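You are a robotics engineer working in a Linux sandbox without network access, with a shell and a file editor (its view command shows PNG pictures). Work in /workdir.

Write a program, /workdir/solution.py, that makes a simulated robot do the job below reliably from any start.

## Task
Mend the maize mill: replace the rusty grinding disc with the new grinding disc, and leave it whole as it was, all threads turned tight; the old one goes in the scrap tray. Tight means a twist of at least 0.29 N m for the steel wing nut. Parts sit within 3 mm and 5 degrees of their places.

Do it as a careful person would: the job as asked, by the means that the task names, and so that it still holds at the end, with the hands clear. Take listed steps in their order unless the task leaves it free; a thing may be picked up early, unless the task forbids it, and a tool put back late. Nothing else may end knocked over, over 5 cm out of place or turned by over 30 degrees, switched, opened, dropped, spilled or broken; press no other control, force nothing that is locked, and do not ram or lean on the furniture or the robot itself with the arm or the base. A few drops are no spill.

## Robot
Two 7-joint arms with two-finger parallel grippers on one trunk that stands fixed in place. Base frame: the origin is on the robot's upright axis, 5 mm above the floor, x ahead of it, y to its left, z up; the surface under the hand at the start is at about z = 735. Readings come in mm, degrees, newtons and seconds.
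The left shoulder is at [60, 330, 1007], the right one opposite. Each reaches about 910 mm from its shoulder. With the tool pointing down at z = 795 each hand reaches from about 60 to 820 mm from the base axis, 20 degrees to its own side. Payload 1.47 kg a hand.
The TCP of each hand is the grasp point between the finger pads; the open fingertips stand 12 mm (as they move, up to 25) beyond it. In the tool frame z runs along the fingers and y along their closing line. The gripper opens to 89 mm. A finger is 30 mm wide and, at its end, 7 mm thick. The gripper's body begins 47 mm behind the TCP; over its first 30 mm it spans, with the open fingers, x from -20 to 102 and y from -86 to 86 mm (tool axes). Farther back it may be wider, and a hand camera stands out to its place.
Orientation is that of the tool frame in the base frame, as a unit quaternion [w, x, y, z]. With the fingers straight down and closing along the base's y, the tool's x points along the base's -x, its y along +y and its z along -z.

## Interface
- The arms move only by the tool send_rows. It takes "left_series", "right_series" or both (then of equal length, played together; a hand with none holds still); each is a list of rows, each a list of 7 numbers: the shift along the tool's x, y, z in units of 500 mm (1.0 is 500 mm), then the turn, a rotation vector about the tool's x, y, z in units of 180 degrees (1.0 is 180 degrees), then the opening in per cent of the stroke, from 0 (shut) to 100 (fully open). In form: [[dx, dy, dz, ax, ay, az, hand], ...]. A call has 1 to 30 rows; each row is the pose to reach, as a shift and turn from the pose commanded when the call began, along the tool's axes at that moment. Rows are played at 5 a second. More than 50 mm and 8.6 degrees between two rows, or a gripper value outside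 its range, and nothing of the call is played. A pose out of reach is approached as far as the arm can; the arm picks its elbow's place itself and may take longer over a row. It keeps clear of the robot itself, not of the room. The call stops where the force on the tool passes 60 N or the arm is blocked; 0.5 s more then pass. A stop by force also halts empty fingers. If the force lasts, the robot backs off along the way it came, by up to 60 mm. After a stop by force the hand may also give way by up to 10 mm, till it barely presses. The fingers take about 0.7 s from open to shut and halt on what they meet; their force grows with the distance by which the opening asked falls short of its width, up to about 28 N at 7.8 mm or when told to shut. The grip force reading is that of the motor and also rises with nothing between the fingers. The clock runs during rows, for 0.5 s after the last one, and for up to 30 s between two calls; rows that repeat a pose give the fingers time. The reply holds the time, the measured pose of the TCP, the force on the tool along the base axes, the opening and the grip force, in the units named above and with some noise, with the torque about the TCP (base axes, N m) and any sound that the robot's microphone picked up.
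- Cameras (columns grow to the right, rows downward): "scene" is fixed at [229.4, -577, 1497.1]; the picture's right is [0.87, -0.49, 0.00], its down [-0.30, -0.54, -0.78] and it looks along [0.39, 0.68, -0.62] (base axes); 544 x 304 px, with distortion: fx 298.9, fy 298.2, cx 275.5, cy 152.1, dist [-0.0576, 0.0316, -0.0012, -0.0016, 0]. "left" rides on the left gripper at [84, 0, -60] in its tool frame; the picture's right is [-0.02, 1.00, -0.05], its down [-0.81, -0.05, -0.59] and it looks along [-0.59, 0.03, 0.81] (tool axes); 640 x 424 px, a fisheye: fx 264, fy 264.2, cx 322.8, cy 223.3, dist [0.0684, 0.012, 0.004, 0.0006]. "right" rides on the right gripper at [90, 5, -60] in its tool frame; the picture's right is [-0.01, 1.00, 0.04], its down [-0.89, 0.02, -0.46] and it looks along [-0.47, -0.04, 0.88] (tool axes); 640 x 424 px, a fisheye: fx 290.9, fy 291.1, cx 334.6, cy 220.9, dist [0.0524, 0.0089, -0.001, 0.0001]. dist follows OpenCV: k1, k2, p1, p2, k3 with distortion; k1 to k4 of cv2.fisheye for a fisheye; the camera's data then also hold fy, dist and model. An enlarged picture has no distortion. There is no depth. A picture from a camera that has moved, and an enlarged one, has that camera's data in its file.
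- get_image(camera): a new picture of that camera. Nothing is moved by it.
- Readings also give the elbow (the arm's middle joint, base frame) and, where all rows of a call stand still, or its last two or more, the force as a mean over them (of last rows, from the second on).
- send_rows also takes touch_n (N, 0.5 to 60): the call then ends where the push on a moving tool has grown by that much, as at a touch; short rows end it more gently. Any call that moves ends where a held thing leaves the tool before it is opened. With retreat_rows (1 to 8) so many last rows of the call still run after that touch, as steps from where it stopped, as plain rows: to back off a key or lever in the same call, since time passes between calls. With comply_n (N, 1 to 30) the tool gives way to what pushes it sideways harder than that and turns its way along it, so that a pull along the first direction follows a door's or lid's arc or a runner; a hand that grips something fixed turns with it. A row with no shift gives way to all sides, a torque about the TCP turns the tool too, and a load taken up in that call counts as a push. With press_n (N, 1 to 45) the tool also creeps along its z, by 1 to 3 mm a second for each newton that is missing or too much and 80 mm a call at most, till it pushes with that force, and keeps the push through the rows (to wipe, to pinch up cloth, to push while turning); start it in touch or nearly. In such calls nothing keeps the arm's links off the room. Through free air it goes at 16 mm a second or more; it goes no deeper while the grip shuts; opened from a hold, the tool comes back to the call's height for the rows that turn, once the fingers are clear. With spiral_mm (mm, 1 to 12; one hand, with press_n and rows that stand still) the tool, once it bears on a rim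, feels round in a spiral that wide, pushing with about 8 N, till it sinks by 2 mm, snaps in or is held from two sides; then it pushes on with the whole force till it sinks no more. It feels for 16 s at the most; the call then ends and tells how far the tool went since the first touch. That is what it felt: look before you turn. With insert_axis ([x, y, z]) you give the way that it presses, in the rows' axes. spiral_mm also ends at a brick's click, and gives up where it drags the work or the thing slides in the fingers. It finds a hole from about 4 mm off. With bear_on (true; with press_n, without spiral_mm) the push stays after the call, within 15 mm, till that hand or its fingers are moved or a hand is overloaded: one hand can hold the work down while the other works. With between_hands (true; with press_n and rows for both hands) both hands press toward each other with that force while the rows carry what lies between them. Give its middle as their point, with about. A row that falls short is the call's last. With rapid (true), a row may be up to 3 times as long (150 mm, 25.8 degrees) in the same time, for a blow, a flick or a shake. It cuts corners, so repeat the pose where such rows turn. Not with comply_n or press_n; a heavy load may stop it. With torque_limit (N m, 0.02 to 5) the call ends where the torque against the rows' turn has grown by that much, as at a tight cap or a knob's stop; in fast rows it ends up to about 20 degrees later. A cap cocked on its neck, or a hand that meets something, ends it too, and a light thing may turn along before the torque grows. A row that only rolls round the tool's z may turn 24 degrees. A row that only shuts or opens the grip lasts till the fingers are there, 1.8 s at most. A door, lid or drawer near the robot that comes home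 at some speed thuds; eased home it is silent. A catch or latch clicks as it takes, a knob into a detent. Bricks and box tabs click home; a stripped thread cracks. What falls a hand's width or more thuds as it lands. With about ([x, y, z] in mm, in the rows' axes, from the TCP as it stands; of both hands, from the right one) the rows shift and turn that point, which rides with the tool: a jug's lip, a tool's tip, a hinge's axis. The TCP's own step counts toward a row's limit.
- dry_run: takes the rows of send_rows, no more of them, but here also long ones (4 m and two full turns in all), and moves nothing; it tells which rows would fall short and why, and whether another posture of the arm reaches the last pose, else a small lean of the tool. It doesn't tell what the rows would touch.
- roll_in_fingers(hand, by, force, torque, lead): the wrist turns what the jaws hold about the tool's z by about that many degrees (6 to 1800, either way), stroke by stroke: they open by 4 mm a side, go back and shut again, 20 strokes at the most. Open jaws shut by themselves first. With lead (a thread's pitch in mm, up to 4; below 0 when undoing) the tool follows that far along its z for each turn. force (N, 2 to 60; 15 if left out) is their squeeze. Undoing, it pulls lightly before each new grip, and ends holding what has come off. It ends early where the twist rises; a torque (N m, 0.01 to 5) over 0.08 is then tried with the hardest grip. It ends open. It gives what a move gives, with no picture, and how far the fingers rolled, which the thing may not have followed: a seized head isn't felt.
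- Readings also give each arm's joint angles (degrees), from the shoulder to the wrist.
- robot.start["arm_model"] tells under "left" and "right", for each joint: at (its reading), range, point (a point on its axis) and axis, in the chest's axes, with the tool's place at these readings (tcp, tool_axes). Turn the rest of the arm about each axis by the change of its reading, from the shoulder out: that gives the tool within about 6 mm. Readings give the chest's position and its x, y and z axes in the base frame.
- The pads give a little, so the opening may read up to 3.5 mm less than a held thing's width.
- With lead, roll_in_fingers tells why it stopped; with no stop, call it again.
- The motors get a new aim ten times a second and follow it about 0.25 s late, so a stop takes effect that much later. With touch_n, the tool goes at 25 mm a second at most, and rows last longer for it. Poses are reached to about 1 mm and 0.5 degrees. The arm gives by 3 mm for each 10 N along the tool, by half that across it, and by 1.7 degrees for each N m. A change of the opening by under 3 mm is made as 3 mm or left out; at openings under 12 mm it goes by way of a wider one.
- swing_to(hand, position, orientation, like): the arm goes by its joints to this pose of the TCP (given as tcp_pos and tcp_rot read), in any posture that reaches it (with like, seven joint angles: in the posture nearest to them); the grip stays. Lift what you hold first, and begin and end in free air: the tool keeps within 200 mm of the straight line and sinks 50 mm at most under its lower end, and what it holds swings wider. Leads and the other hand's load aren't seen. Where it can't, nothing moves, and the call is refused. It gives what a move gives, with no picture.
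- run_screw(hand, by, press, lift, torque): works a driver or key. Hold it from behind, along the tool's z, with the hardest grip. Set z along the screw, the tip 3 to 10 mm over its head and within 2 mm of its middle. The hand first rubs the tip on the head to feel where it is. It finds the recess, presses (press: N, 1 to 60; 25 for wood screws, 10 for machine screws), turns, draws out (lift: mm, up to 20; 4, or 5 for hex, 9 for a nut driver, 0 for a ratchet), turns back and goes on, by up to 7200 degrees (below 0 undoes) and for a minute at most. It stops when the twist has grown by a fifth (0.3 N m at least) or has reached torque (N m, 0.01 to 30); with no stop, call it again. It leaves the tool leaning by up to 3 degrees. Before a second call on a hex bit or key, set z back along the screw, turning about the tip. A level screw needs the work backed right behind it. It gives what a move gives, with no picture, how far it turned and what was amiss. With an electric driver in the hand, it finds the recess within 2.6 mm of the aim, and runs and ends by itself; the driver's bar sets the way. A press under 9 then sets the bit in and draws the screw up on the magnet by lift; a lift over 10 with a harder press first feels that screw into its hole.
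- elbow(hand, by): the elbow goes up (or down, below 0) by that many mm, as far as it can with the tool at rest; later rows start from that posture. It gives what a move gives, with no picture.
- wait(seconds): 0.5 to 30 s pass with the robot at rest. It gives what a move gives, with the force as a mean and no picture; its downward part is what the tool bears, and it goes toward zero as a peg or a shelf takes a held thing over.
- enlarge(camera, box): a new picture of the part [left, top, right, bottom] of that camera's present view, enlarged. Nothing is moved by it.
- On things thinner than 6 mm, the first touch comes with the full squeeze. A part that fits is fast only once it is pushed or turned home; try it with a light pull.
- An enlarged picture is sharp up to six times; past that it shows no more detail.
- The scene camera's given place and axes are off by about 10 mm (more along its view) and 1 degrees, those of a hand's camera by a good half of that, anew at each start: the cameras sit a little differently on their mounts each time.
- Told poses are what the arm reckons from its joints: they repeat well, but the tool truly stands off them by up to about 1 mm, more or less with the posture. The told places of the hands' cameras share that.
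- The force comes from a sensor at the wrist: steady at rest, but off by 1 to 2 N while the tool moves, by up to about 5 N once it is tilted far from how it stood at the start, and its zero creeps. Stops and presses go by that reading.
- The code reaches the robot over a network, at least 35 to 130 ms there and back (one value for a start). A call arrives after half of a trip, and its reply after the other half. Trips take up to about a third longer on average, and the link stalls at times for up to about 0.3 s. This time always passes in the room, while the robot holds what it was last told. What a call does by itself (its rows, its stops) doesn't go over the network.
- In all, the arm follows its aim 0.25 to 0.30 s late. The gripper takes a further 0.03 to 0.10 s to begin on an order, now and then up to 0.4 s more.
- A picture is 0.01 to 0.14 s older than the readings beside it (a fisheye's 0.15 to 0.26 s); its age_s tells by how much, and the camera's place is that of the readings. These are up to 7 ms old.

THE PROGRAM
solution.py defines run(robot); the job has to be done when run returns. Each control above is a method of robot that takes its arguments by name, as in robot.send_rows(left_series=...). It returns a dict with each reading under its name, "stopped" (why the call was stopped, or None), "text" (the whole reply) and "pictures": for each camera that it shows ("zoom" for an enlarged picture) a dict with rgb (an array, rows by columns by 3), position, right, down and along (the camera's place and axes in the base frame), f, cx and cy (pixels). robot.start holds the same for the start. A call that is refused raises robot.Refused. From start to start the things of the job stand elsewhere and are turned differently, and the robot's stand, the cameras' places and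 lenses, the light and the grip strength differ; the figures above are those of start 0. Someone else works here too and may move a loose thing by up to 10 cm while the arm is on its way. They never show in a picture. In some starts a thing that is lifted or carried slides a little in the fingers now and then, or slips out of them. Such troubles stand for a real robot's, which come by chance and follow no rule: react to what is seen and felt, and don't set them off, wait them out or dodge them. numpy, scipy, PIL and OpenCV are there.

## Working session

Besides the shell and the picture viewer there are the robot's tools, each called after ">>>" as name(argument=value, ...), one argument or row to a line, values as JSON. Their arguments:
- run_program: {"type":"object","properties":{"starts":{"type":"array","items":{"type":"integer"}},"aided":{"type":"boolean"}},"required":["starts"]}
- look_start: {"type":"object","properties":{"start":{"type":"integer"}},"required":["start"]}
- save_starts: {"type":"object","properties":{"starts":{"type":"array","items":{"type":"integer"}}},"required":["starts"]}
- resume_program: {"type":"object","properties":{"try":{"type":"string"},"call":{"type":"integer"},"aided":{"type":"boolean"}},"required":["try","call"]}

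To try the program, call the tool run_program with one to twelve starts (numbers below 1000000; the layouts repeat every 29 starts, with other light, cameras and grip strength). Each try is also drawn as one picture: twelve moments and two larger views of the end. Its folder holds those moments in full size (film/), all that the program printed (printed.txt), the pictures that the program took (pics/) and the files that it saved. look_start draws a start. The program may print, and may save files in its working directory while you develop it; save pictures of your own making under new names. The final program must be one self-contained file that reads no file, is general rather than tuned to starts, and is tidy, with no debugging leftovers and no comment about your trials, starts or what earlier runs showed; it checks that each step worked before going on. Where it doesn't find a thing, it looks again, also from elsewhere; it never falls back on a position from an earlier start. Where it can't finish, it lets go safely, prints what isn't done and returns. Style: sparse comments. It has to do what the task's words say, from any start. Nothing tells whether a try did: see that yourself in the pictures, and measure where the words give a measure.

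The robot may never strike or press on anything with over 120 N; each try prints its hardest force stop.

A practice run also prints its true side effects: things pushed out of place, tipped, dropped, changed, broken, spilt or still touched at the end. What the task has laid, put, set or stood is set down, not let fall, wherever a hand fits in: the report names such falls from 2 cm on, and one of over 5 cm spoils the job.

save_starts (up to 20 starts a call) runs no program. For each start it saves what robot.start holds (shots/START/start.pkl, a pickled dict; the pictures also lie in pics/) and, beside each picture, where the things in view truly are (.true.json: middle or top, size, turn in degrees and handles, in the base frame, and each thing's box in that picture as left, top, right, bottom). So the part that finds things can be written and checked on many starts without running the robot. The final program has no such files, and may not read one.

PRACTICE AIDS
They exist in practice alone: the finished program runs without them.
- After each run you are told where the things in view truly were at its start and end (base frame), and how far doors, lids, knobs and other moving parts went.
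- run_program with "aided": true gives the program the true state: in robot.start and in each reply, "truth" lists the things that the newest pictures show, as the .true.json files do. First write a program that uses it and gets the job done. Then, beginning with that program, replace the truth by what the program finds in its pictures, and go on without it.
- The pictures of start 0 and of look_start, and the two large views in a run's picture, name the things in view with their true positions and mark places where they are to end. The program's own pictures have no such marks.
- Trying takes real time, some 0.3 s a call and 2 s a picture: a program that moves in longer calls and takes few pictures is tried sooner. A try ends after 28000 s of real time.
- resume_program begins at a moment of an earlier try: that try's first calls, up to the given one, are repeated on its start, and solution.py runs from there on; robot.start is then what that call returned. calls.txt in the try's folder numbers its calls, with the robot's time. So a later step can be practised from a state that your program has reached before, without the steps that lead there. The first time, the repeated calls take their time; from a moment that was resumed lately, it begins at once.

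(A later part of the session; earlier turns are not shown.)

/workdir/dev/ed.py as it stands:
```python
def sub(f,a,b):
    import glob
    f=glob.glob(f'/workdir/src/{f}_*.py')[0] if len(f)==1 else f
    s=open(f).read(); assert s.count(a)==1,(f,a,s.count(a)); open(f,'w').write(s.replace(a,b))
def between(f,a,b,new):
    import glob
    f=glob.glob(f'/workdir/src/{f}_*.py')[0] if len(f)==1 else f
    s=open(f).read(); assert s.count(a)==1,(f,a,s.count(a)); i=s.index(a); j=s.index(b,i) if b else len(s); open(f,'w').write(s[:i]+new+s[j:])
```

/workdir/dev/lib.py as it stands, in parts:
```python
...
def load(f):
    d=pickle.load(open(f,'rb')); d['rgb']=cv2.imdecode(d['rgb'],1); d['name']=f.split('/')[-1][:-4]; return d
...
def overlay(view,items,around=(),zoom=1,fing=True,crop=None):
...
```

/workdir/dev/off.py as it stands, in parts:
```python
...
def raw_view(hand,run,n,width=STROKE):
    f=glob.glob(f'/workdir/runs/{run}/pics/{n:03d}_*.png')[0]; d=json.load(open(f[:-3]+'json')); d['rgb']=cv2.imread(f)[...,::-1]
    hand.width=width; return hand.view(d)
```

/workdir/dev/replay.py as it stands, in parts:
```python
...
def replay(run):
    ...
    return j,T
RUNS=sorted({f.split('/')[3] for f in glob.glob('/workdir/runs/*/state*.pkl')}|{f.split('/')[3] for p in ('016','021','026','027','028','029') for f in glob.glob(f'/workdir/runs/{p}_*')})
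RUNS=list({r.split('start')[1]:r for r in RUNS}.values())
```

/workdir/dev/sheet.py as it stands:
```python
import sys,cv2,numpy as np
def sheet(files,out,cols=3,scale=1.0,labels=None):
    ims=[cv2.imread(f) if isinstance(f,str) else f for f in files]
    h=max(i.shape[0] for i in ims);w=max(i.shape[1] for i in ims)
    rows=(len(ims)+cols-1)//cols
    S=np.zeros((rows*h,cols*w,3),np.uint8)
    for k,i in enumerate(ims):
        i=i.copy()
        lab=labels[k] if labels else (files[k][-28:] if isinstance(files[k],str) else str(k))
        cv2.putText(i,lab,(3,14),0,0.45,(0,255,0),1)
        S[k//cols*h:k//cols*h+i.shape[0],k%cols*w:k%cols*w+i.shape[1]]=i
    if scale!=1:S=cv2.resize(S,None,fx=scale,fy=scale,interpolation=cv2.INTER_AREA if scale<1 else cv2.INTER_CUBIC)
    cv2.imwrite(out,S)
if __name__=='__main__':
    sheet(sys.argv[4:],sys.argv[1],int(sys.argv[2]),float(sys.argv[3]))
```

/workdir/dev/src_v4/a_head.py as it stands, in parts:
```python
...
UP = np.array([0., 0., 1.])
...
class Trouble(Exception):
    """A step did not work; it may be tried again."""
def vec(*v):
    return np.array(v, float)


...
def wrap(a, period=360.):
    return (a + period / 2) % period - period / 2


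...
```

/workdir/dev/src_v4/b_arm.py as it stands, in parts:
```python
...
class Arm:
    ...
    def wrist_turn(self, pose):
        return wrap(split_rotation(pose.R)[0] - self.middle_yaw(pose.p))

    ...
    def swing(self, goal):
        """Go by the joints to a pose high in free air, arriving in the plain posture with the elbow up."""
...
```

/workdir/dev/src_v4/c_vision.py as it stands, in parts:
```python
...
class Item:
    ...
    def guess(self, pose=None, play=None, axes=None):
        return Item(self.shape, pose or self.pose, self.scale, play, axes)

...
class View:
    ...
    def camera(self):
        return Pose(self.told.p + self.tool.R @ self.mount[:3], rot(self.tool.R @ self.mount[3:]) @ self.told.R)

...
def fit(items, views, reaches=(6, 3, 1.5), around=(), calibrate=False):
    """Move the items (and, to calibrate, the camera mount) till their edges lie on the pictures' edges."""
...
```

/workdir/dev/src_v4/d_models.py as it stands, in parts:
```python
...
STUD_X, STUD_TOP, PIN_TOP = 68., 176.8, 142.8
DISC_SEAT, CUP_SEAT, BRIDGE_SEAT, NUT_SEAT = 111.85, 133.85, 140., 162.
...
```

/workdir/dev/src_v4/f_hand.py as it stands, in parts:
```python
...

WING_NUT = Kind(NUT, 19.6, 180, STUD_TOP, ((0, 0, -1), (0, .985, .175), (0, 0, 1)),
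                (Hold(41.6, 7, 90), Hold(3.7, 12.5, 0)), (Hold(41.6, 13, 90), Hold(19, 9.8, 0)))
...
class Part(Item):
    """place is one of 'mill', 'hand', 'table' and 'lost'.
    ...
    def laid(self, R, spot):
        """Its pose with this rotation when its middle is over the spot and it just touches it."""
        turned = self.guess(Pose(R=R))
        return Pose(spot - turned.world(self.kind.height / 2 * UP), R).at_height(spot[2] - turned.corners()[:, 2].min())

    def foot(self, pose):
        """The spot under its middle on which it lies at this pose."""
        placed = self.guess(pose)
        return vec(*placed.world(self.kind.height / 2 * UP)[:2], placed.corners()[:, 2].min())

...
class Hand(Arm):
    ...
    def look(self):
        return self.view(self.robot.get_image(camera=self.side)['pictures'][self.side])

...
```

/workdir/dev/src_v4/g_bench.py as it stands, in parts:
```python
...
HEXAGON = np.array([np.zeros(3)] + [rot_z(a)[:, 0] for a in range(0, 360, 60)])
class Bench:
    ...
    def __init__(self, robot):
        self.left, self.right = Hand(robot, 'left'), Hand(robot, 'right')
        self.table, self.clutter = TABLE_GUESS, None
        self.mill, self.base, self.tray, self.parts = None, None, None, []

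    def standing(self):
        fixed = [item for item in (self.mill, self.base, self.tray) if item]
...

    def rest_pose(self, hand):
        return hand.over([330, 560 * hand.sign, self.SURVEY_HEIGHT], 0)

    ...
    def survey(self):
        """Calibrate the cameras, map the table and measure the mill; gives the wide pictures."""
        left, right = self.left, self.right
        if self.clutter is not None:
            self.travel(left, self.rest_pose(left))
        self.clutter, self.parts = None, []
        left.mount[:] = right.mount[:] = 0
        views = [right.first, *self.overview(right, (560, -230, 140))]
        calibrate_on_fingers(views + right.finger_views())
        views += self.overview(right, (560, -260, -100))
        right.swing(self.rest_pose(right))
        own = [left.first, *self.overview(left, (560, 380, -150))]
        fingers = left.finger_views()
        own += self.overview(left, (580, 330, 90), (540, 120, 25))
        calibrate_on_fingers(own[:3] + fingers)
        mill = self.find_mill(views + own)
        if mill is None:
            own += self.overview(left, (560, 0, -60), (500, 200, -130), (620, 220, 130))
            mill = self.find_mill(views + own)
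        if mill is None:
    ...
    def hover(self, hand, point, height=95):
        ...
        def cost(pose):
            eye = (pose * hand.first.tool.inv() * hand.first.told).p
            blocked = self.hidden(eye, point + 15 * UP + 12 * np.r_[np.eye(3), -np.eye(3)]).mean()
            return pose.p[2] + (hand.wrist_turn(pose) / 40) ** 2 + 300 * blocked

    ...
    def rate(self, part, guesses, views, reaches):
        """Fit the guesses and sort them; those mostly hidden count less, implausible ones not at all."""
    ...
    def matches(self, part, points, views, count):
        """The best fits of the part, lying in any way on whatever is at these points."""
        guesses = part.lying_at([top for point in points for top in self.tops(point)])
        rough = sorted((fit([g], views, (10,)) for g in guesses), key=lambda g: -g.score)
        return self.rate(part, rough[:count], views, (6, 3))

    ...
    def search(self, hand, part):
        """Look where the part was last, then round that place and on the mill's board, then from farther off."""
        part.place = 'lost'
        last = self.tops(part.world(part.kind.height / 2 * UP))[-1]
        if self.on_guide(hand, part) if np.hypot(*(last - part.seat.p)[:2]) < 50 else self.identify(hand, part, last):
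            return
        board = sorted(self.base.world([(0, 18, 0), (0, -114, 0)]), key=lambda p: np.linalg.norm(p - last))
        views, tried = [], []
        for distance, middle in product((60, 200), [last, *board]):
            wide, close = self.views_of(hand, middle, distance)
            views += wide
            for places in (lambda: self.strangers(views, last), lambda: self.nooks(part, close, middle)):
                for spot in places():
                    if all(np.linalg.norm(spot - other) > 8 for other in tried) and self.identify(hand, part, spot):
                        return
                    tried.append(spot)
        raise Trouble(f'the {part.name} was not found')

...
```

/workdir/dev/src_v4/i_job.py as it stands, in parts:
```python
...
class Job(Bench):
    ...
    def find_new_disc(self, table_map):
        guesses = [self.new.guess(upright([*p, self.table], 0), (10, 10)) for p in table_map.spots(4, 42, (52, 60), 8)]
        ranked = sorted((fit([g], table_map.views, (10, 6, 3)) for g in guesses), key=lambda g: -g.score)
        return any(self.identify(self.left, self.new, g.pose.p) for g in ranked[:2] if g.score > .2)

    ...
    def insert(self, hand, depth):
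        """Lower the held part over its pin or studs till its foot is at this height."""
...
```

>>> run_program(
  starts=[406,407,408,409,411,413,415,416,419,421,424,425],
)

```text
start 406: the program ran to its end; ended at 2071 s after 958 calls; force stops 0; side effects: none; picture: runs/031_start406/film.png
truly, at the start (base frame, mm): new grinding disc middle [625.0, 311.0, 747.0], turned -102.0 degrees; brass thrust cup middle [656.0, 82.0, 887.0], turned -93.0 degrees; mill bridge middle [656.0, 82.0, 914.0], turned -93.0 degrees; steel wing nut middle [584.0, 87.0, 918.0], turned -93.0 degrees; steel wing nut middle [728.0, 78.0, 919.0], turned -158.0 degrees; rusty grinding disc middle [656.0, 82.0, 866.0], turned -93.0 degrees; scrap top [636.0, -217.0, 739.0], turned -96.0 degrees
truly, at the end (base frame, mm): new grinding disc middle [644.0, 254.0, 747.0], turned -102.0 degrees; brass thrust cup middle [656.0, 82.0, 887.0], turned -93.0 degrees; mill bridge middle [656.0, 82.0, 914.0], turned -93.0 degrees; steel wing nut middle [584.0, 87.0, 918.0], turned -93.0 degrees; steel wing nut middle [728.0, 78.0, 919.0], turned -158.0 degrees; rusty grinding disc middle [656.0, 82.0, 866.0], turned -93.0 degrees; scrap top [636.0, -217.0, 739.0], turned -96.0 degrees; tin of peaches middle [417.0, 412.0, 794.0], turned -134.0 degrees
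Trying again: the new disc was not found.
Trying again: the new disc was not found.
Trying again: the new disc was not found.
Trying again: the new disc was not found.
Trying again: the new disc was not found.
Trying again: the new disc was not found.
Trying again: the new disc was not found.
Giving up: the new disc was not found.
Not done: replace the disc.

start 407: the program ran to its end; ended at 1245 s after 624 calls; force stops 0; side effects: none; picture: runs/031_start407/film.png
truly, at the start (base frame, mm): new grinding disc middle [534.0, 101.0, 758.0], turned -101.0 degrees; brass thrust cup middle [649.0, 14.0, 890.0], turned -88.0 degrees; mill bridge middle [649.0, 14.0, 916.0], turned -88.0 degrees; steel wing nut middle [581.0, 12.0, 922.0], turned 70.0 degrees; steel wing nut middle [717.0, 16.0, 920.0], turned -88.0 degrees; rusty grinding disc middle [649.0, 14.0, 870.0], turned -88.0 degrees; scrap top [529.0, -307.0, 752.0], turned -74.0 degrees
truly, at the end (base frame, mm): new grinding disc middle [650.0, 15.0, 870.0], turned -178.0 degrees; brass thrust cup middle [649.0, 14.0, 890.0], turned -88.0 degrees; mill bridge middle [650.0, 14.0, 916.0], turned -88.0 degrees; steel wing nut middle [581.0, 12.0, 920.0], turned 8.0 degrees; steel wing nut middle [717.0, 16.0, 920.0], turned -172.0 degrees; rusty grinding disc middle [531.0, -306.0, 763.0], turned -180.0 degrees; scrap top [530.0, -307.0, 752.0], turned -74.0 degrees
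Trying again: the bridge slipped out of the fingers.
Trying again: the rusty disc slipped out of the fingers.
Trying again: the new disc slipped out of the fingers.
The near wing nut is tight at 0.46 N m.
The far wing nut is tight at 0.45 N m.
The near wing nut is tight at 0.45 N m.
The mill is mended.

start 408: the program ran to its end; ended at 949 s after 530 calls; force stops 0; side effects: none; picture: runs/031_start408/film.png
truly, at the start (base frame, mm): new grinding disc middle [463.0, 496.0, 751.0], turned 23.0 degrees; brass thrust cup middle [579.0, 209.0, 877.0], turned -86.0 degrees; mill bridge middle [579.0, 209.0, 901.0], turned -86.0 degrees; steel wing nut middle [514.0, 204.0, 907.0], turned 109.0 degrees; steel wing nut middle [644.0, 214.0, 905.0], turned 60.0 degrees; rusty grinding disc middle [579.0, 209.0, 858.0], turned -86.0 degrees; scrap top [681.0, -72.0, 744.0], turned -74.0 degrees
truly, at the end (base frame, mm): new grinding disc middle [579.0, 209.0, 858.0], turned -86.0 degrees; brass thrust cup middle [579.0, 209.0, 877.0], turned -85.0 degrees; mill bridge middle [579.0, 209.0, 901.0], turned -85.0 degrees; steel wing nut middle [514.0, 204.0, 905.0], turned -40.0 degrees; steel wing nut middle [644.0, 214.0, 905.0], turned -40.0 degrees; rusty grinding disc middle [684.0, -72.0, 755.0], turned -120.0 degrees; scrap top [681.0, -72.0, 744.0], turned -74.0 degrees; jar of honey middle [601.0, 581.0, 792.0], turned 2.0 degrees
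The near wing nut is tight at 0.46 N m.
The far wing nut is tight at 0.50 N m.
The near wing nut is tight at 0.45 N m.
The mill is mended.

start 409: the program ran to its end; ended at 1500 s after 734 calls; force stops 0; side effects: none; picture: runs/031_start409/film.png
truly, at the start (base frame, mm): new grinding disc middle [737.0, 180.0, 754.0], turned 107.0 degrees; brass thrust cup middle [636.0, 11.0, 878.0], turned -96.0 degrees; mill bridge middle [636.0, 11.0, 902.0], turned -96.0 degrees; steel wing nut middle [573.0, 18.0, 906.0], turned -96.0 degrees; steel wing nut middle [700.0, 5.0, 906.0], turned -96.0 degrees; rusty grinding disc middle [636.0, 11.0, 859.0], turned -96.0 degrees; scrap top [604.0, -235.0, 748.0], turned -100.0 degrees
truly, at the end (base frame, mm): new grinding disc middle [636.0, 11.0, 859.0], turned 174.0 degrees; brass thrust cup middle [636.0, 11.0, 878.0], turned -96.0 degrees; mill bridge middle [636.0, 11.0, 902.0], turned -95.0 degrees; steel wing nut middle [573.0, 18.0, 906.0], turned 39.0 degrees; steel wing nut middle [700.0, 5.0, 906.0], turned -111.0 degrees; rusty grinding disc middle [609.0, -234.0, 758.0], turned -100.0 degrees; scrap top [604.0, -235.0, 748.0], turned -100.0 degrees
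Trying again: the bridge slipped out of the fingers.
Trying again: the rusty disc is not where it was.
The near wing nut is tight at 0.48 N m.
Trying again: the far wing nut slipped out of the fingers.
The far wing nut is tight at 0.46 N m.
The near wing nut is tight at 0.45 N m.
The mill is mended.

start 411: the program ran to its end; ended at 1170 s after 595 calls; force stops 0; side effects: none; picture: runs/031_start411/film.png
truly, at the start (base frame, mm): new grinding disc middle [580.0, 335.0, 749.0], turned -42.0 degrees; brass thrust cup middle [653.0, 108.0, 878.0], turned -91.0 degrees; mill bridge middle [653.0, 108.0, 903.0], turned -91.0 degrees; steel wing nut middle [587.0, 109.0, 906.0], turned -91.0 degrees; steel wing nut middle [719.0, 107.0, 906.0], turned -91.0 degrees; rusty grinding disc middle [653.0, 108.0, 858.0], turned -91.0 degrees; scrap top [716.0, -231.0, 743.0], turned -60.0 degrees
truly, at the end (base frame, mm): new grinding disc middle [653.0, 107.0, 858.0], turned -1.0 degrees; brass thrust cup middle [653.0, 108.0, 878.0], turned -91.0 degrees; mill bridge middle [653.0, 108.0, 903.0], turned -91.0 degrees; steel wing nut middle [587.0, 109.0, 906.0], turned -22.0 degrees; steel wing nut middle [719.0, 107.0, 906.0], turned -82.0 degrees; rusty grinding disc middle [719.0, -230.0, 753.0], turned -180.0 degrees; scrap top [716.0, -231.0, 743.0], turned -60.0 degrees; jar of honey middle [530.0, 504.0, 791.0], turned -7.0 degrees
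The near wing nut is tight at 0.46 N m.
The far wing nut is tight at 0.54 N m.
The near wing nut is tight at 0.46 N m.
The mill is mended.

start 413: the program ran to its end; ended at 944 s after 525 calls; force stops 0; side effects: none; picture: runs/031_start413/film.png
truly, at the start (base frame, mm): new grinding disc middle [644.0, 220.0, 742.0], turned 2.0 degrees; brass thrust cup middle [575.0, 32.0, 868.0], turned -89.0 degrees; mill bridge middle [575.0, 32.0, 893.0], turned -89.0 degrees; steel wing nut middle [510.0, 31.0, 896.0], turned -89.0 degrees; steel wing nut middle [640.0, 33.0, 897.0], turned 61.0 degrees; rusty grinding disc middle [575.0, 32.0, 849.0], turned -89.0 degrees; scrap top [671.0, -286.0, 735.0], turned -76.0 degrees
truly, at the end (base frame, mm): new grinding disc middle [575.0, 32.0, 849.0], turned 180.0 degrees; brass thrust cup middle [574.0, 32.0, 868.0], turned -90.0 degrees; mill bridge middle [575.0, 32.0, 893.0], turned -89.0 degrees; steel wing nut middle [510.0, 31.0, 896.0], turned -21.0 degrees; steel wing nut middle [640.0, 33.0, 896.0], turned -23.0 degrees; rusty grinding disc middle [671.0, -287.0, 746.0], turned -179.0 degrees; scrap top [671.0, -286.0, 735.0], turned -76.0 degrees
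The near wing nut is tight at 0.49 N m.
The far wing nut is tight at 0.47 N m.
The near wing nut is tight at 0.45 N m.
The mill is mended.

start 415: the program ran to its end; ended at 1005 s after 554 calls; force stops 0; side effects: none; picture: runs/031_start415/film.png
truly, at the start (base frame, mm): new grinding disc middle [425.0, 153.0, 750.0], turned -107.0 degrees; brass thrust cup middle [603.0, 123.0, 884.0], turned -94.0 degrees; mill bridge middle [603.0, 123.0, 910.0], turned -94.0 degrees; steel wing nut middle [534.0, 128.0, 914.0], turned -94.0 degrees; steel wing nut middle [672.0, 118.0, 914.0], turned -94.0 degrees; rusty grinding disc middle [603.0, 123.0, 864.0], turned -94.0 degrees; scrap top [606.0, -180.0, 743.0], turned -47.0 degrees
truly, at the end (base frame, mm): new grinding disc middle [602.0, 123.0, 864.0], turned -93.0 degrees; brass thrust cup middle [603.0, 123.0, 884.0], turned -95.0 degrees; mill bridge middle [603.0, 123.0, 910.0], turned -94.0 degrees; steel wing nut middle [534.0, 128.0, 914.0], turned -89.0 degrees; steel wing nut middle [672.0, 118.0, 914.0], turned -90.0 degrees; rusty grinding disc middle [608.0, -180.0, 754.0], turned -140.0 degrees; scrap top [606.0, -180.0, 743.0], turned -47.0 degrees
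The near wing nut is tight at 0.52 N m.
The far wing nut is tight at 0.48 N m.
The near wing nut is tight at 0.46 N m.
The mill is mended.

start 416: the program ran to its end; ended at 1199 s after 572 calls; force stops 0; side effects: none; picture: runs/031_start416/film.png
truly, at the start (base frame, mm): new grinding disc middle [448.0, 241.0, 751.0], turned 63.0 degrees; brass thrust cup middle [627.0, 64.0, 894.0], turned -89.0 degrees; mill bridge middle [627.0, 64.0, 921.0], turned -89.0 degrees; steel wing nut middle [554.0, 63.0, 926.0], turned -89.0 degrees; steel wing nut middle [701.0, 65.0, 926.0], turned -89.0 degrees; rusty grinding disc middle [627.0, 64.0, 872.0], turned -89.0 degrees; scrap top [651.0, -233.0, 743.0], turned -74.0 degrees
truly, at the end (base frame, mm): new grinding disc middle [628.0, 64.0, 872.0], turned 90.0 degrees; brass thrust cup middle [627.0, 64.0, 894.0], turned -89.0 degrees; mill bridge middle [628.0, 64.0, 921.0], turned -89.0 degrees; steel wing nut middle [554.0, 63.0, 925.0], turned -148.0 degrees; steel wing nut middle [701.0, 65.0, 925.0], turned 63.0 degrees; rusty grinding disc middle [653.0, -231.0, 755.0], turned 180.0 degrees; scrap top [651.0, -233.0, 743.0], turned -74.0 degrees
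The near wing nut is tight at 0.46 N m.
The far wing nut is tight at 0.46 N m.
The near wing nut is tight at 0.50 N m.
The mill is mended.

start 419: the program ran to its end; ended at 997 s after 538 calls; force stops 0; side effects: none; picture: runs/031_start419/film.png
truly, at the start (base frame, mm): new grinding disc middle [594.0, 332.0, 754.0], turned -130.0 degrees; brass thrust cup middle [633.0, 162.0, 883.0], turned -90.0 degrees; mill bridge middle [633.0, 162.0, 909.0], turned -90.0 degrees; steel wing nut middle [566.0, 162.0, 914.0], turned -33.0 degrees; steel wing nut middle [699.0, 163.0, 912.0], turned -90.0 degrees; rusty grinding disc middle [633.0, 162.0, 864.0], turned -90.0 degrees; scrap top [579.0, -135.0, 748.0], turned -111.0 degrees; bottle of bleach middle [428.0, 459.0, 873.0], turned -44.0 degrees; scrap tray middle [579.0, -135.0, 758.0], turned -111.0 degrees
truly, at the end (base frame, mm): new grinding disc middle [633.0, 162.0, 864.0], turned -180.0 degrees; brass thrust cup middle [633.0, 162.0, 883.0], turned -90.0 degrees; mill bridge middle [634.0, 162.0, 909.0], turned -89.0 degrees; steel wing nut middle [566.0, 162.0, 912.0], turned -106.0 degrees; steel wing nut middle [699.0, 163.0, 912.0], turned -108.0 degrees; rusty grinding disc middle [582.0, -136.0, 758.0], turned -125.0 degrees; scrap top [579.0, -135.0, 748.0], turned -111.0 degrees; bottle of bleach middle [428.0, 459.0, 873.0], turned -44.0 degrees
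The near wing nut is tight at 0.50 N m.
The far wing nut is tight at 0.49 N m.
The near wing nut is tight at 0.46 N m.
The mill is mended.

start 421: the program ran to its end; ended at 1196 s after 601 calls; force stops 0; side effects: none; picture: runs/031_start421/film.png
truly, at the start (base frame, mm): new grinding disc middle [479.0, 153.0, 749.0], turned -52.0 degrees; brass thrust cup middle [646.0, 99.0, 880.0], turned -91.0 degrees; mill bridge middle [646.0, 99.0, 906.0], turned -91.0 degrees; steel wing nut middle [578.0, 100.0, 909.0], turned -91.0 degrees; steel wing nut middle [713.0, 97.0, 909.0], turned -91.0 degrees; rusty grinding disc middle [646.0, 99.0, 860.0], turned -91.0 degrees; scrap top [744.0, -218.0, 742.0], turned -91.0 degrees
truly, at the end (base frame, mm): new grinding disc middle [646.0, 99.0, 860.0], turned -91.0 degrees; brass thrust cup middle [645.0, 99.0, 880.0], turned -91.0 degrees; mill bridge middle [646.0, 98.0, 906.0], turned -91.0 degrees; steel wing nut middle [578.0, 100.0, 909.0], turned -3.0 degrees; steel wing nut middle [713.0, 97.0, 909.0], turned -31.0 degrees; rusty grinding disc middle [743.0, -219.0, 753.0], turned -104.0 degrees; scrap top [744.0, -218.0, 742.0], turned -91.0 degrees; blue plastic beaker middle [579.0, -455.0, 786.0], turned 1.0 degrees
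The near wing nut is tight at 0.60 N m.
The far wing nut is tight at 0.46 N m.
The near wing nut is tight at 0.51 N m.
The mill is mended.

start 424: the program ran to its end; ended at 946 s after 496 calls; force stops 0; side effects: none; picture: runs/031_start424/film.png
truly, at the start (base frame, mm): new grinding disc middle [501.0, 160.0, 752.0], turned -131.0 degrees; brass thrust cup middle [637.0, 152.0, 880.0], turned -94.0 degrees; mill bridge middle [637.0, 152.0, 905.0], turned -94.0 degrees; steel wing nut middle [571.0, 157.0, 911.0], turned -10.0 degrees; steel wing nut middle [703.0, 147.0, 911.0], turned 149.0 degrees; rusty grinding disc middle [637.0, 152.0, 861.0], turned -94.0 degrees; scrap top [492.0, -101.0, 745.0], turned -99.0 degrees; scrap tray middle [492.0, -101.0, 755.0], turned -99.0 degrees; jar of honey middle [546.0, 326.0, 794.0], turned -123.0 degrees
truly, at the end (base frame, mm): new grinding disc middle [637.0, 152.0, 861.0], turned -95.0 degrees; brass thrust cup middle [637.0, 152.0, 880.0], turned -95.0 degrees; mill bridge middle [637.0, 152.0, 905.0], turned -94.0 degrees; steel wing nut middle [571.0, 157.0, 909.0], turned -103.0 degrees; steel wing nut middle [703.0, 147.0, 909.0], turned -104.0 degrees; rusty grinding disc middle [494.0, -102.0, 756.0], turned 125.0 degrees; scrap top [492.0, -101.0, 745.0], turned -99.0 degrees
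The near wing nut is tight at 0.46 N m.
The far wing nut is tight at 0.48 N m.
The near wing nut is tight at 0.45 N m.
The mill is mended.

start 425: the program ran to its end; ended at 4151 s after 1493 calls; force stops 0; side effects: none; picture: runs/031_start425/film.png
truly, at the start (base frame, mm): new grinding disc middle [639.0, 356.0, 747.0], turned 21.0 degrees; brass thrust cup middle [627.0, 44.0, 874.0], turned -89.0 degrees; mill bridge middle [627.0, 44.0, 899.0], turned -89.0 degrees; steel wing nut middle [561.0, 43.0, 905.0], turned 116.0 degrees; steel wing nut middle [692.0, 45.0, 905.0], turned 147.0 degrees; rusty grinding disc middle [627.0, 44.0, 855.0], turned -89.0 degrees; scrap top [704.0, -237.0, 740.0], turned -85.0 degrees
truly, at the end (base frame, mm): new grinding disc middle [627.0, 44.0, 855.0], turned 92.0 degrees; brass thrust cup middle [627.0, 44.0, 874.0], turned -89.0 degrees; mill bridge middle [627.0, 44.0, 899.0], turned -88.0 degrees; steel wing nut middle [561.0, 43.0, 903.0], turned -26.0 degrees; steel wing nut middle [357.0, 28.0, 743.0], turned -107.0 degrees; rusty grinding disc middle [705.0, -238.0, 751.0], turned -100.0 degrees; scrap top [704.0, -237.0, 740.0], turned -85.0 degrees
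Trying again: the new disc is not where it was.
The near wing nut is tight at 0.49 N m.
Trying again: the far wing nut slipped out of the fingers.
Trying again: the far wing nut was not found.
Trying again: the far wing nut was not found.
Trying again: the far wing nut was not found.
Trying again: the far wing nut was not found.
Trying again: the far wing nut was not found.
Trying again: the far wing nut was not found.
Giving up: the far wing nut was not found.
Not done: screw on the far wing nut; go over the near wing nut again.
```

>>> save_starts(
  starts=[406,407,408,409,411,413,415,416,419,421,424,425],
)

```text
shots/406: start.pkl, pics/000_scene.true.json, pics/000_right.true.json, pics/000_left.true.json
shots/407: start.pkl, pics/000_scene.true.json, pics/000_right.true.json, pics/000_left.true.json
shots/408: start.pkl, pics/000_scene.true.json, pics/000_right.true.json, pics/000_left.true.json
shots/409: start.pkl, pics/000_scene.true.json, pics/000_right.true.json, pics/000_left.true.json
shots/411: start.pkl, pics/000_scene.true.json, pics/000_right.true.json, pics/000_left.true.json
shots/413: start.pkl, pics/000_scene.true.json, pics/000_right.true.json, pics/000_left.true.json
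shots/415: start.pkl, pics/000_scene.true.json, pics/000_right.true.json, pics/000_left.true.json
shots/416: start.pkl, pics/000_scene.true.json, pics/000_right.true.json, pics/000_left.true.json
shots/419: start.pkl, pics/000_scene.true.json, pics/000_right.true.json, pics/000_left.true.json
shots/421: start.pkl, pics/000_scene.true.json, pics/000_right.true.json, pics/000_left.true.json
shots/424: start.pkl, pics/000_scene.true.json, pics/000_right.true.json, pics/000_left.true.json
shots/425: start.pkl, pics/000_scene.true.json, pics/000_right.true.json, pics/000_left.true.json
```

```bash
cd /workdir && ls runs/031_start406/pics | grep png | sort -n | sed -n '22,52p' | tr '\n' ' '; cd dev; python sheet.py s.jpg 4 0.5 $(ls ../runs/031_start406/pics/ | grep png | sort -n | sed -n '13,14p;22,31p' | sed 's#^#../runs/031_start406/pics/#')
```

```text
066_left.png 070_zoom.png 074_zoom.png 078_zoom.png 082_zoom.png 088_right.png 094_left.png 100_zoom.png 103_zoom.png 107_zoom.png 113_right.png 119_left.png 125_zoom.png 128_zoom.png 132_zoom.png 138_right.png 143_left.png 151_right.png 153_zoom.png 155_zoom.png 157_zoom.png 161_right.png 167_left.png 169_zoom.png 171_zoom.png 173_zoom.png 176_left.png 180_left.png 189_zoom.png 190_left.png 195_zoom.png 
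```

View /workdir/dev/s.jpg

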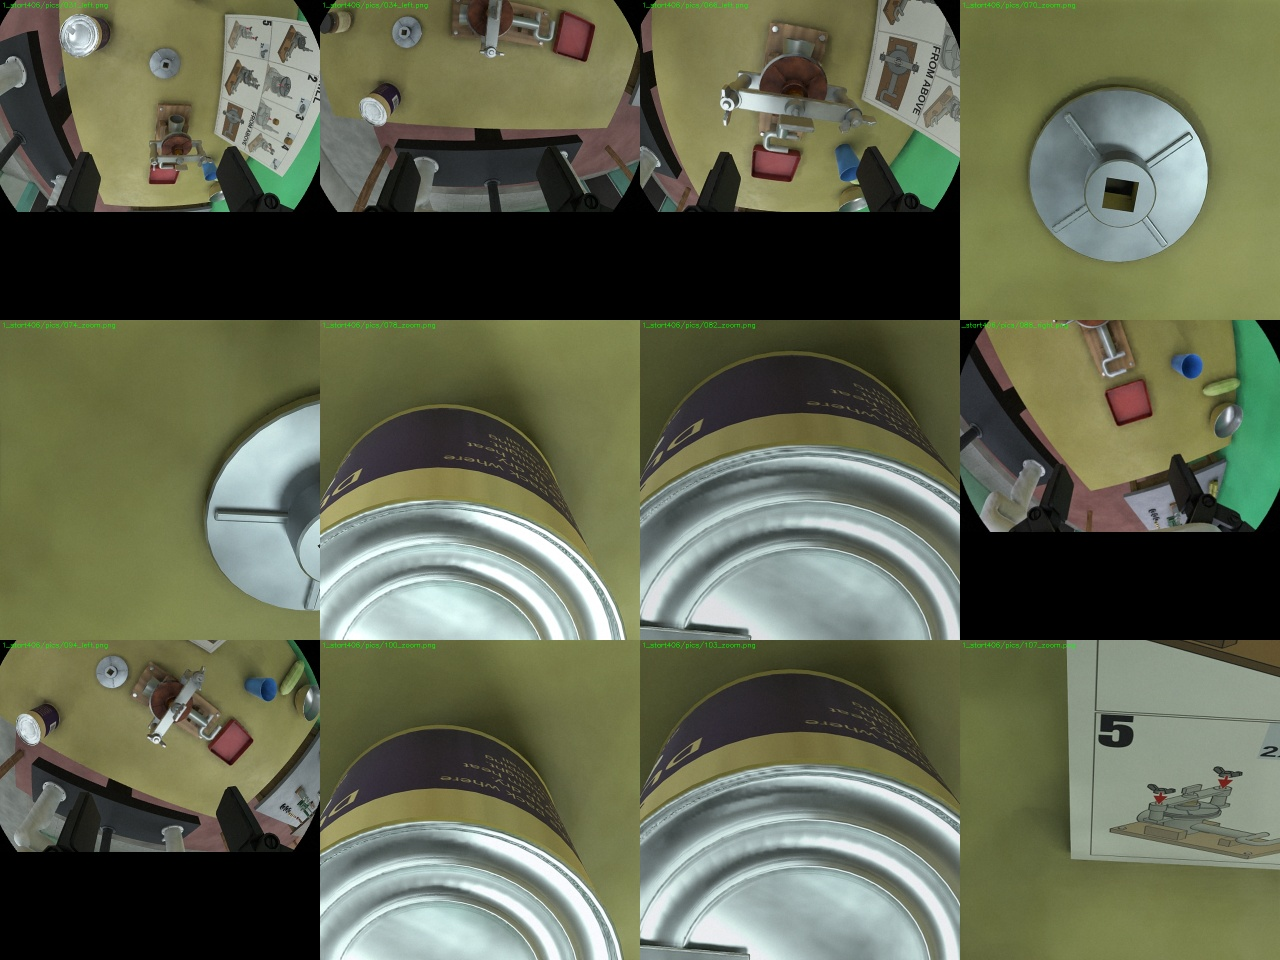

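```bash
cd /workdir && ls runs/031_start425/pics | grep png | sort -n | sed -n '62,125p' | tr '\n' ' '; cd dev; python sheet.py s.jpg 6 0.4 $(ls ../runs/031_start425/pics/ | grep png | sort -n | sed -n '84,107p' | sed 's#^#../runs/031_start425/pics/#')
```

```text
339_zoom.png 343_zoom.png 348_zoom.png 351_zoom.png 353_zoom.png 354_left.png 363_zoom.png 366_zoom.png 371_zoom.png 374_zoom.png 377_zoom.png 378_left.png 382_zoom.png 386_zoom.png 392_zoom.png 395_zoom.png 397_zoom.png 398_left.png 404_zoom.png 408_zoom.png 412_zoom.png 415_zoom.png 417_zoom.png 418_left.png 424_zoom.png 427_zoom.png 471_zoom.png 490_zoom.png 495_zoom.png 499_zoom.png 503_left.png 504_zoom.png 507_left.png 508_zoom.png 511_left.png 512_zoom.png 516_zoom.png 519_zoom.png 522_zoom.png 525_zoom.png 532_zoom.png 535_zoom.png 540_zoom.png 543_zoom.png 547_left.png 548_zoom.png 551_left.png 552_zoom.png 555_left.png 556_zoom.png 559_zoom.png 564_left.png 565_zoom.png 568_left.png 569_zoom.png 572_left.png 573_zoom.png 576_zoom.png 580_zoom.png 583_zoom.png 586_left.png 587_zoom.png 590_left.png 591_zoom.png 
```

View /workdir/dev/s.jpg

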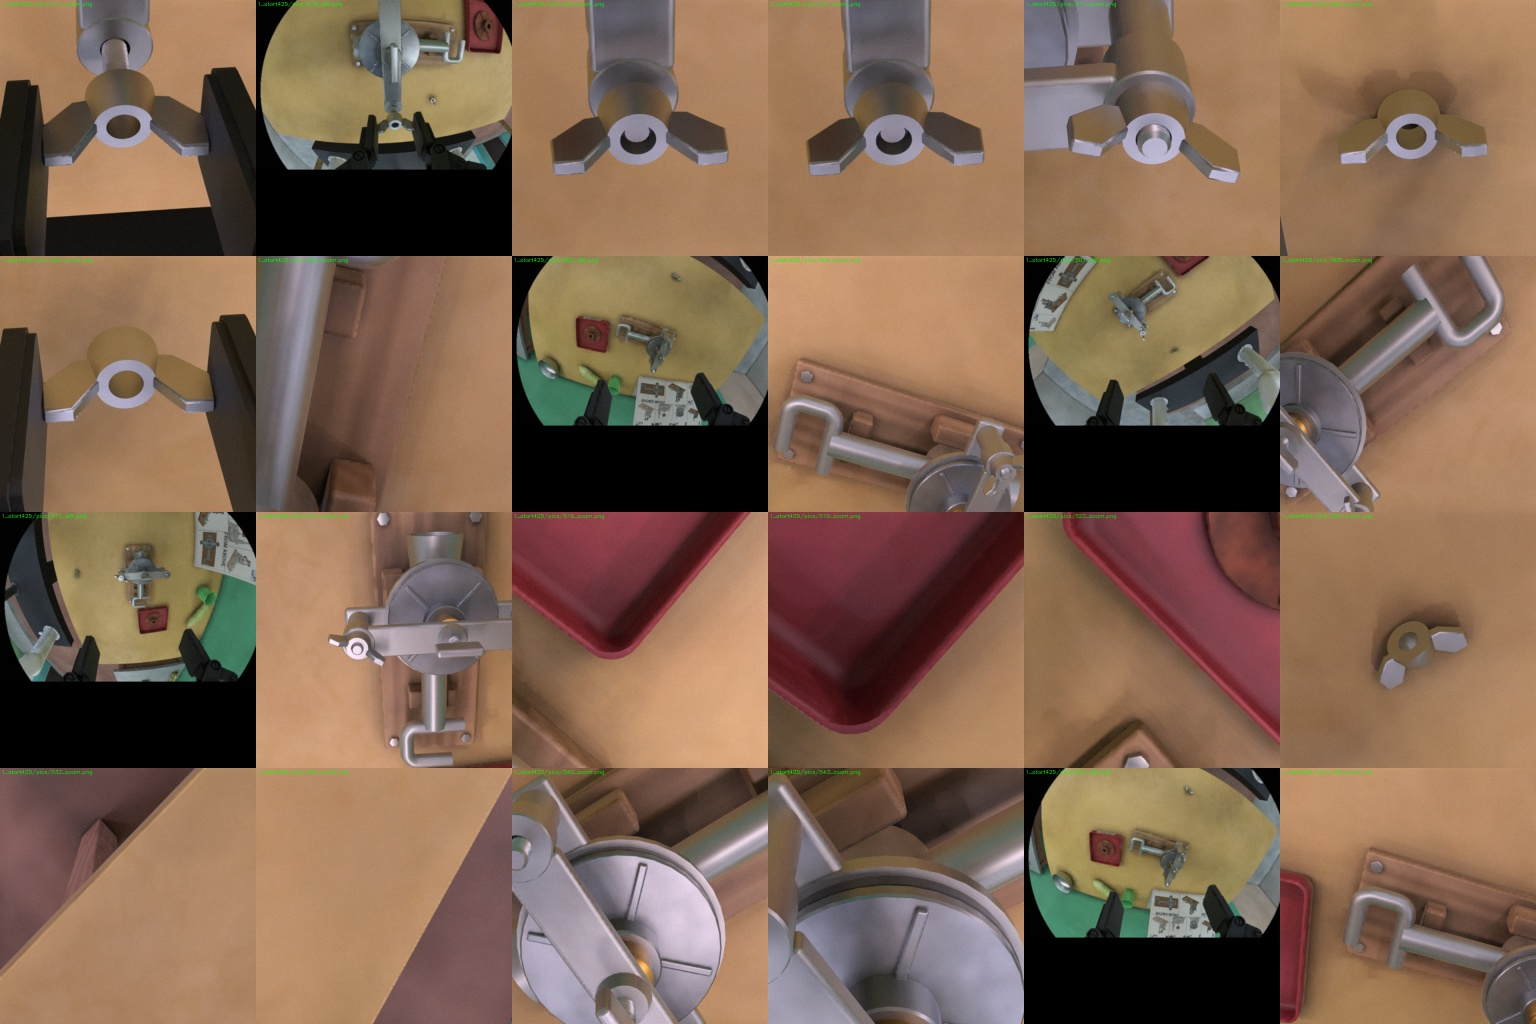

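```bash
cd /workdir/dev && sed -i "s/for p in ('016','021','026','027','028','029')/for p in ('016','021','026','031','032','033','034','035','036')/" replay.py && cat > t37.py <<'E'
from replay import *
run='031_start425'
j,T=replay(run); j.survey(); h=j.left
pickle.dump((j.mill.pose.p,j.mill.pose.R,j.mill.scale,j.table,h.mount),open('/tmp/s425.pkl','wb'))
nut=Part('nut',WING_NUT,j.mill,(STUD_X,0,NUT_SEAT)); nut.place='lost'
v=raw_view(h,run,525); spot=vec(357,28,j.table); print(j.table,h.mount,v.camera.p)
G=j.matches(nut,spot+16*HEXAGON,[v],40)[:5]; print([round(g.score,2) for g in G])
G=j.rate(nut,G,[v],(3,1.5,1)); print([(round(g.score,2),round(g.pose.tilt),round(g.pose.yaw)) for g in G])
rng=np.random.default_rng(0)
F=[fit([nut.guess(nut.laid(R,spot),(10,10,2,20,20,20))],[v],(8,5,3,1.5)) for R in Rotation.random(500,random_state=1).as_matrix()]
F.sort(key=lambda g:-g.score)
for g in F[:6]: print(round(g.score,2),g.pose.tilt,g.pose.yaw,g.pose.R[2],nut.foot(g.pose))
sheet([overlay(v,[g],zoom=2,crop=(spot+8*UP,700)) for g in (G[0],F[0])],'s.jpg',2,1,['found','free'])
E
python t37.py
```

```text
736.5 [1.64 0.07 2.31 0.28 0.17 0.29] [428.32 -32.01 987.39]
[0.39, 0.35, 0.35, 0.33, 0.33]
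[(0.62, 121, 73), (0.37, 97, 78), (0.36, 101, 75), (0.36, 100, 78), (0.36, 180, -51)]
0.68 121.4323312274279 -106.73152849423062 [ 0.    0.85 -0.52] [357.78  27.73 737.35]
0.67 121.47521429585834 -106.77330681050034 [ 0.    0.85 -0.52] [357.86  27.67 737.64]
0.67 121.42740747683027 73.26361445902579 [-0.   -0.85 -0.52] [357.86  27.66 737.66]
0.64 121.58200583424193 -106.5646508254929 [ 0.03  0.85 -0.52] [358.58  26.87 740.25]
0.63 121.2337031893527 -106.55935127450984 [-0.    0.86 -0.52] [357.47  28.1  736.  ]
0.63 121.58490910469385 -106.55278494971691 [ 0.03  0.85 -0.52] [358.7   26.75 740.69]
```

View /workdir/dev/s.jpg

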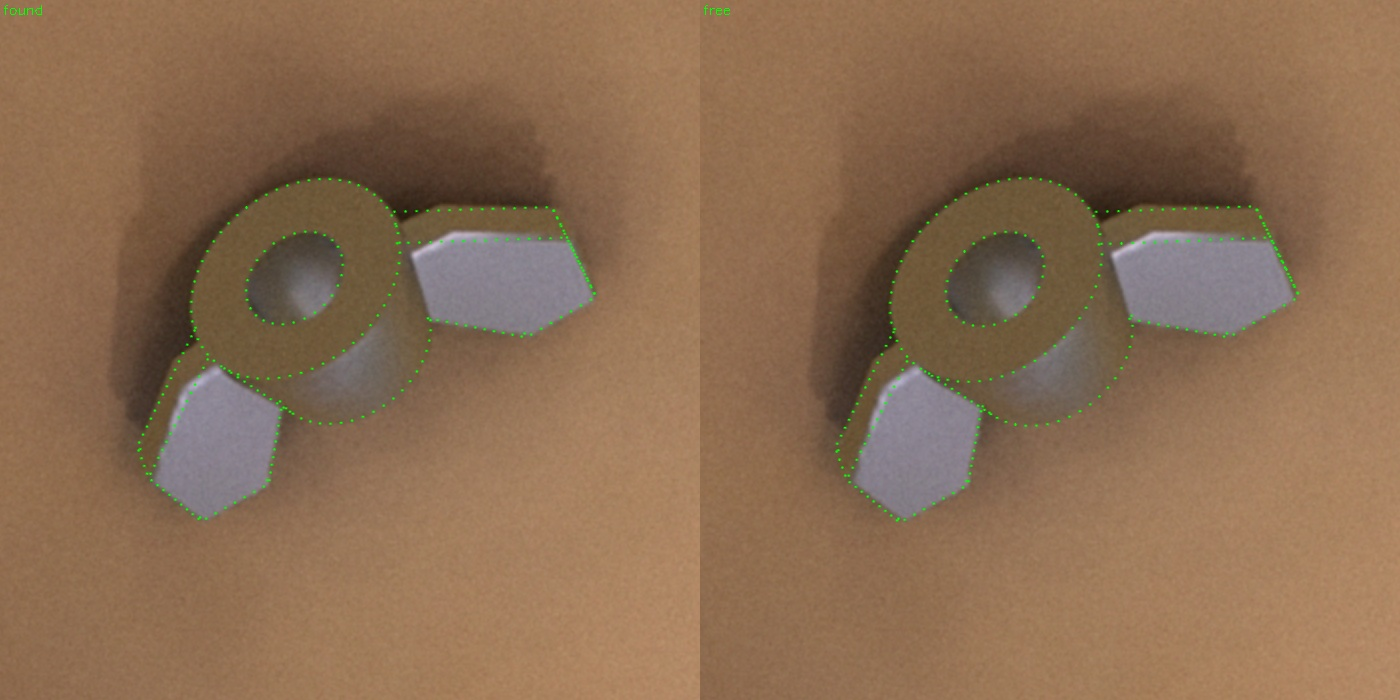

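```bash
cd /workdir && grep -h "= seen True" runs/*/log.txt | sed 's/.*seen True //' | awk '{n=($1=="bridge")?"bridge":$2; for(i=1;i<=NF;i++) if($i ~ /^t[0-9.]+$/){t=int(substr($i,2)/5+.5)*5; print n,t; break}}' | sort | uniq -c | tr -s ' \n' ' '; python - <<'E'
import sys; sys.path.insert(0,'dev')
from ed import *
sub('f','((0, 0, -1), (0, .985, .175), (0, 0, 1)),','((0, 0, -1), (0, .985, .175), (0, .853, .522), (0, 0, 1)),')
sub('g','''        self.mill, self.base, self.tray, self.parts = None, None, None, []
''','''        self.mill, self.base, self.tray, self.parts = None, None, None, []
        self.viewing_turn = 0
''')
sub('g','''    def rest_pose(self, hand):''','''    def view_from_home(self, hand):
        if np.linalg.norm(hand.pose.p - hand.first.tool.p) > 5:
            hand.swing(hand.first.tool)
        return hand.look()

    def rest_pose(self, hand):''')
sub('g','views = [right.first, *self','views = [self.view_from_home(right), *self')
sub('g','own = [left.first, *self','own = [self.view_from_home(left), *self')
sub('g','(hand.wrist_turn(pose) / 40) ** 2 + 300','((hand.wrist_turn(pose) - self.viewing_turn) / 40) ** 2 + 300')
sub('g','''        raise Trouble(f'the {part.name} was not found')''','''        self.viewing_turn = wrap(self.viewing_turn + 100, 280)
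        raise Trouble(f'the {part.name} was not found')''')
sub('i','for g in ranked[:2] if','for g in ranked[:3] if')
E
python - <<'E'
import pickle,glob,numpy as np
P=[pickle.load(open(f,'rb')) for f in glob.glob('/workdir/shots/*/start.pkl')]
for s in ('left','right'):
    a=np.array([p[s+'_tcp_pos'] for p in P]); print(s,a.min(0),a.max(0),np.ptp([p[s+'_tcp_rot'] for p in P],axis=0))
E
```

```text
 223 bridge 0 1 bridge 85 20 bridge 90 5 bridge 95 226 cup 0 24 cup 180 1 cup 75 2 cup 85 52 cup 90 4 cup 95 374 disc 0 10 disc 10 6 disc 15 2 disc 5 902 wing 0 44 wing 100 31 wing 105 5 wing 110 6 wing 120 1 wing 175 4 wing 180 1 wing 5 left [ 318.2   66.5 1098.4] [ 472.3  465.  1226. ] [0.003 0.003 0.    0.003]
right [ 317.1 -230.1 1101.8] [ 391.   -10.7 1227.1] [0.003 0.003 0.    0.003]
```

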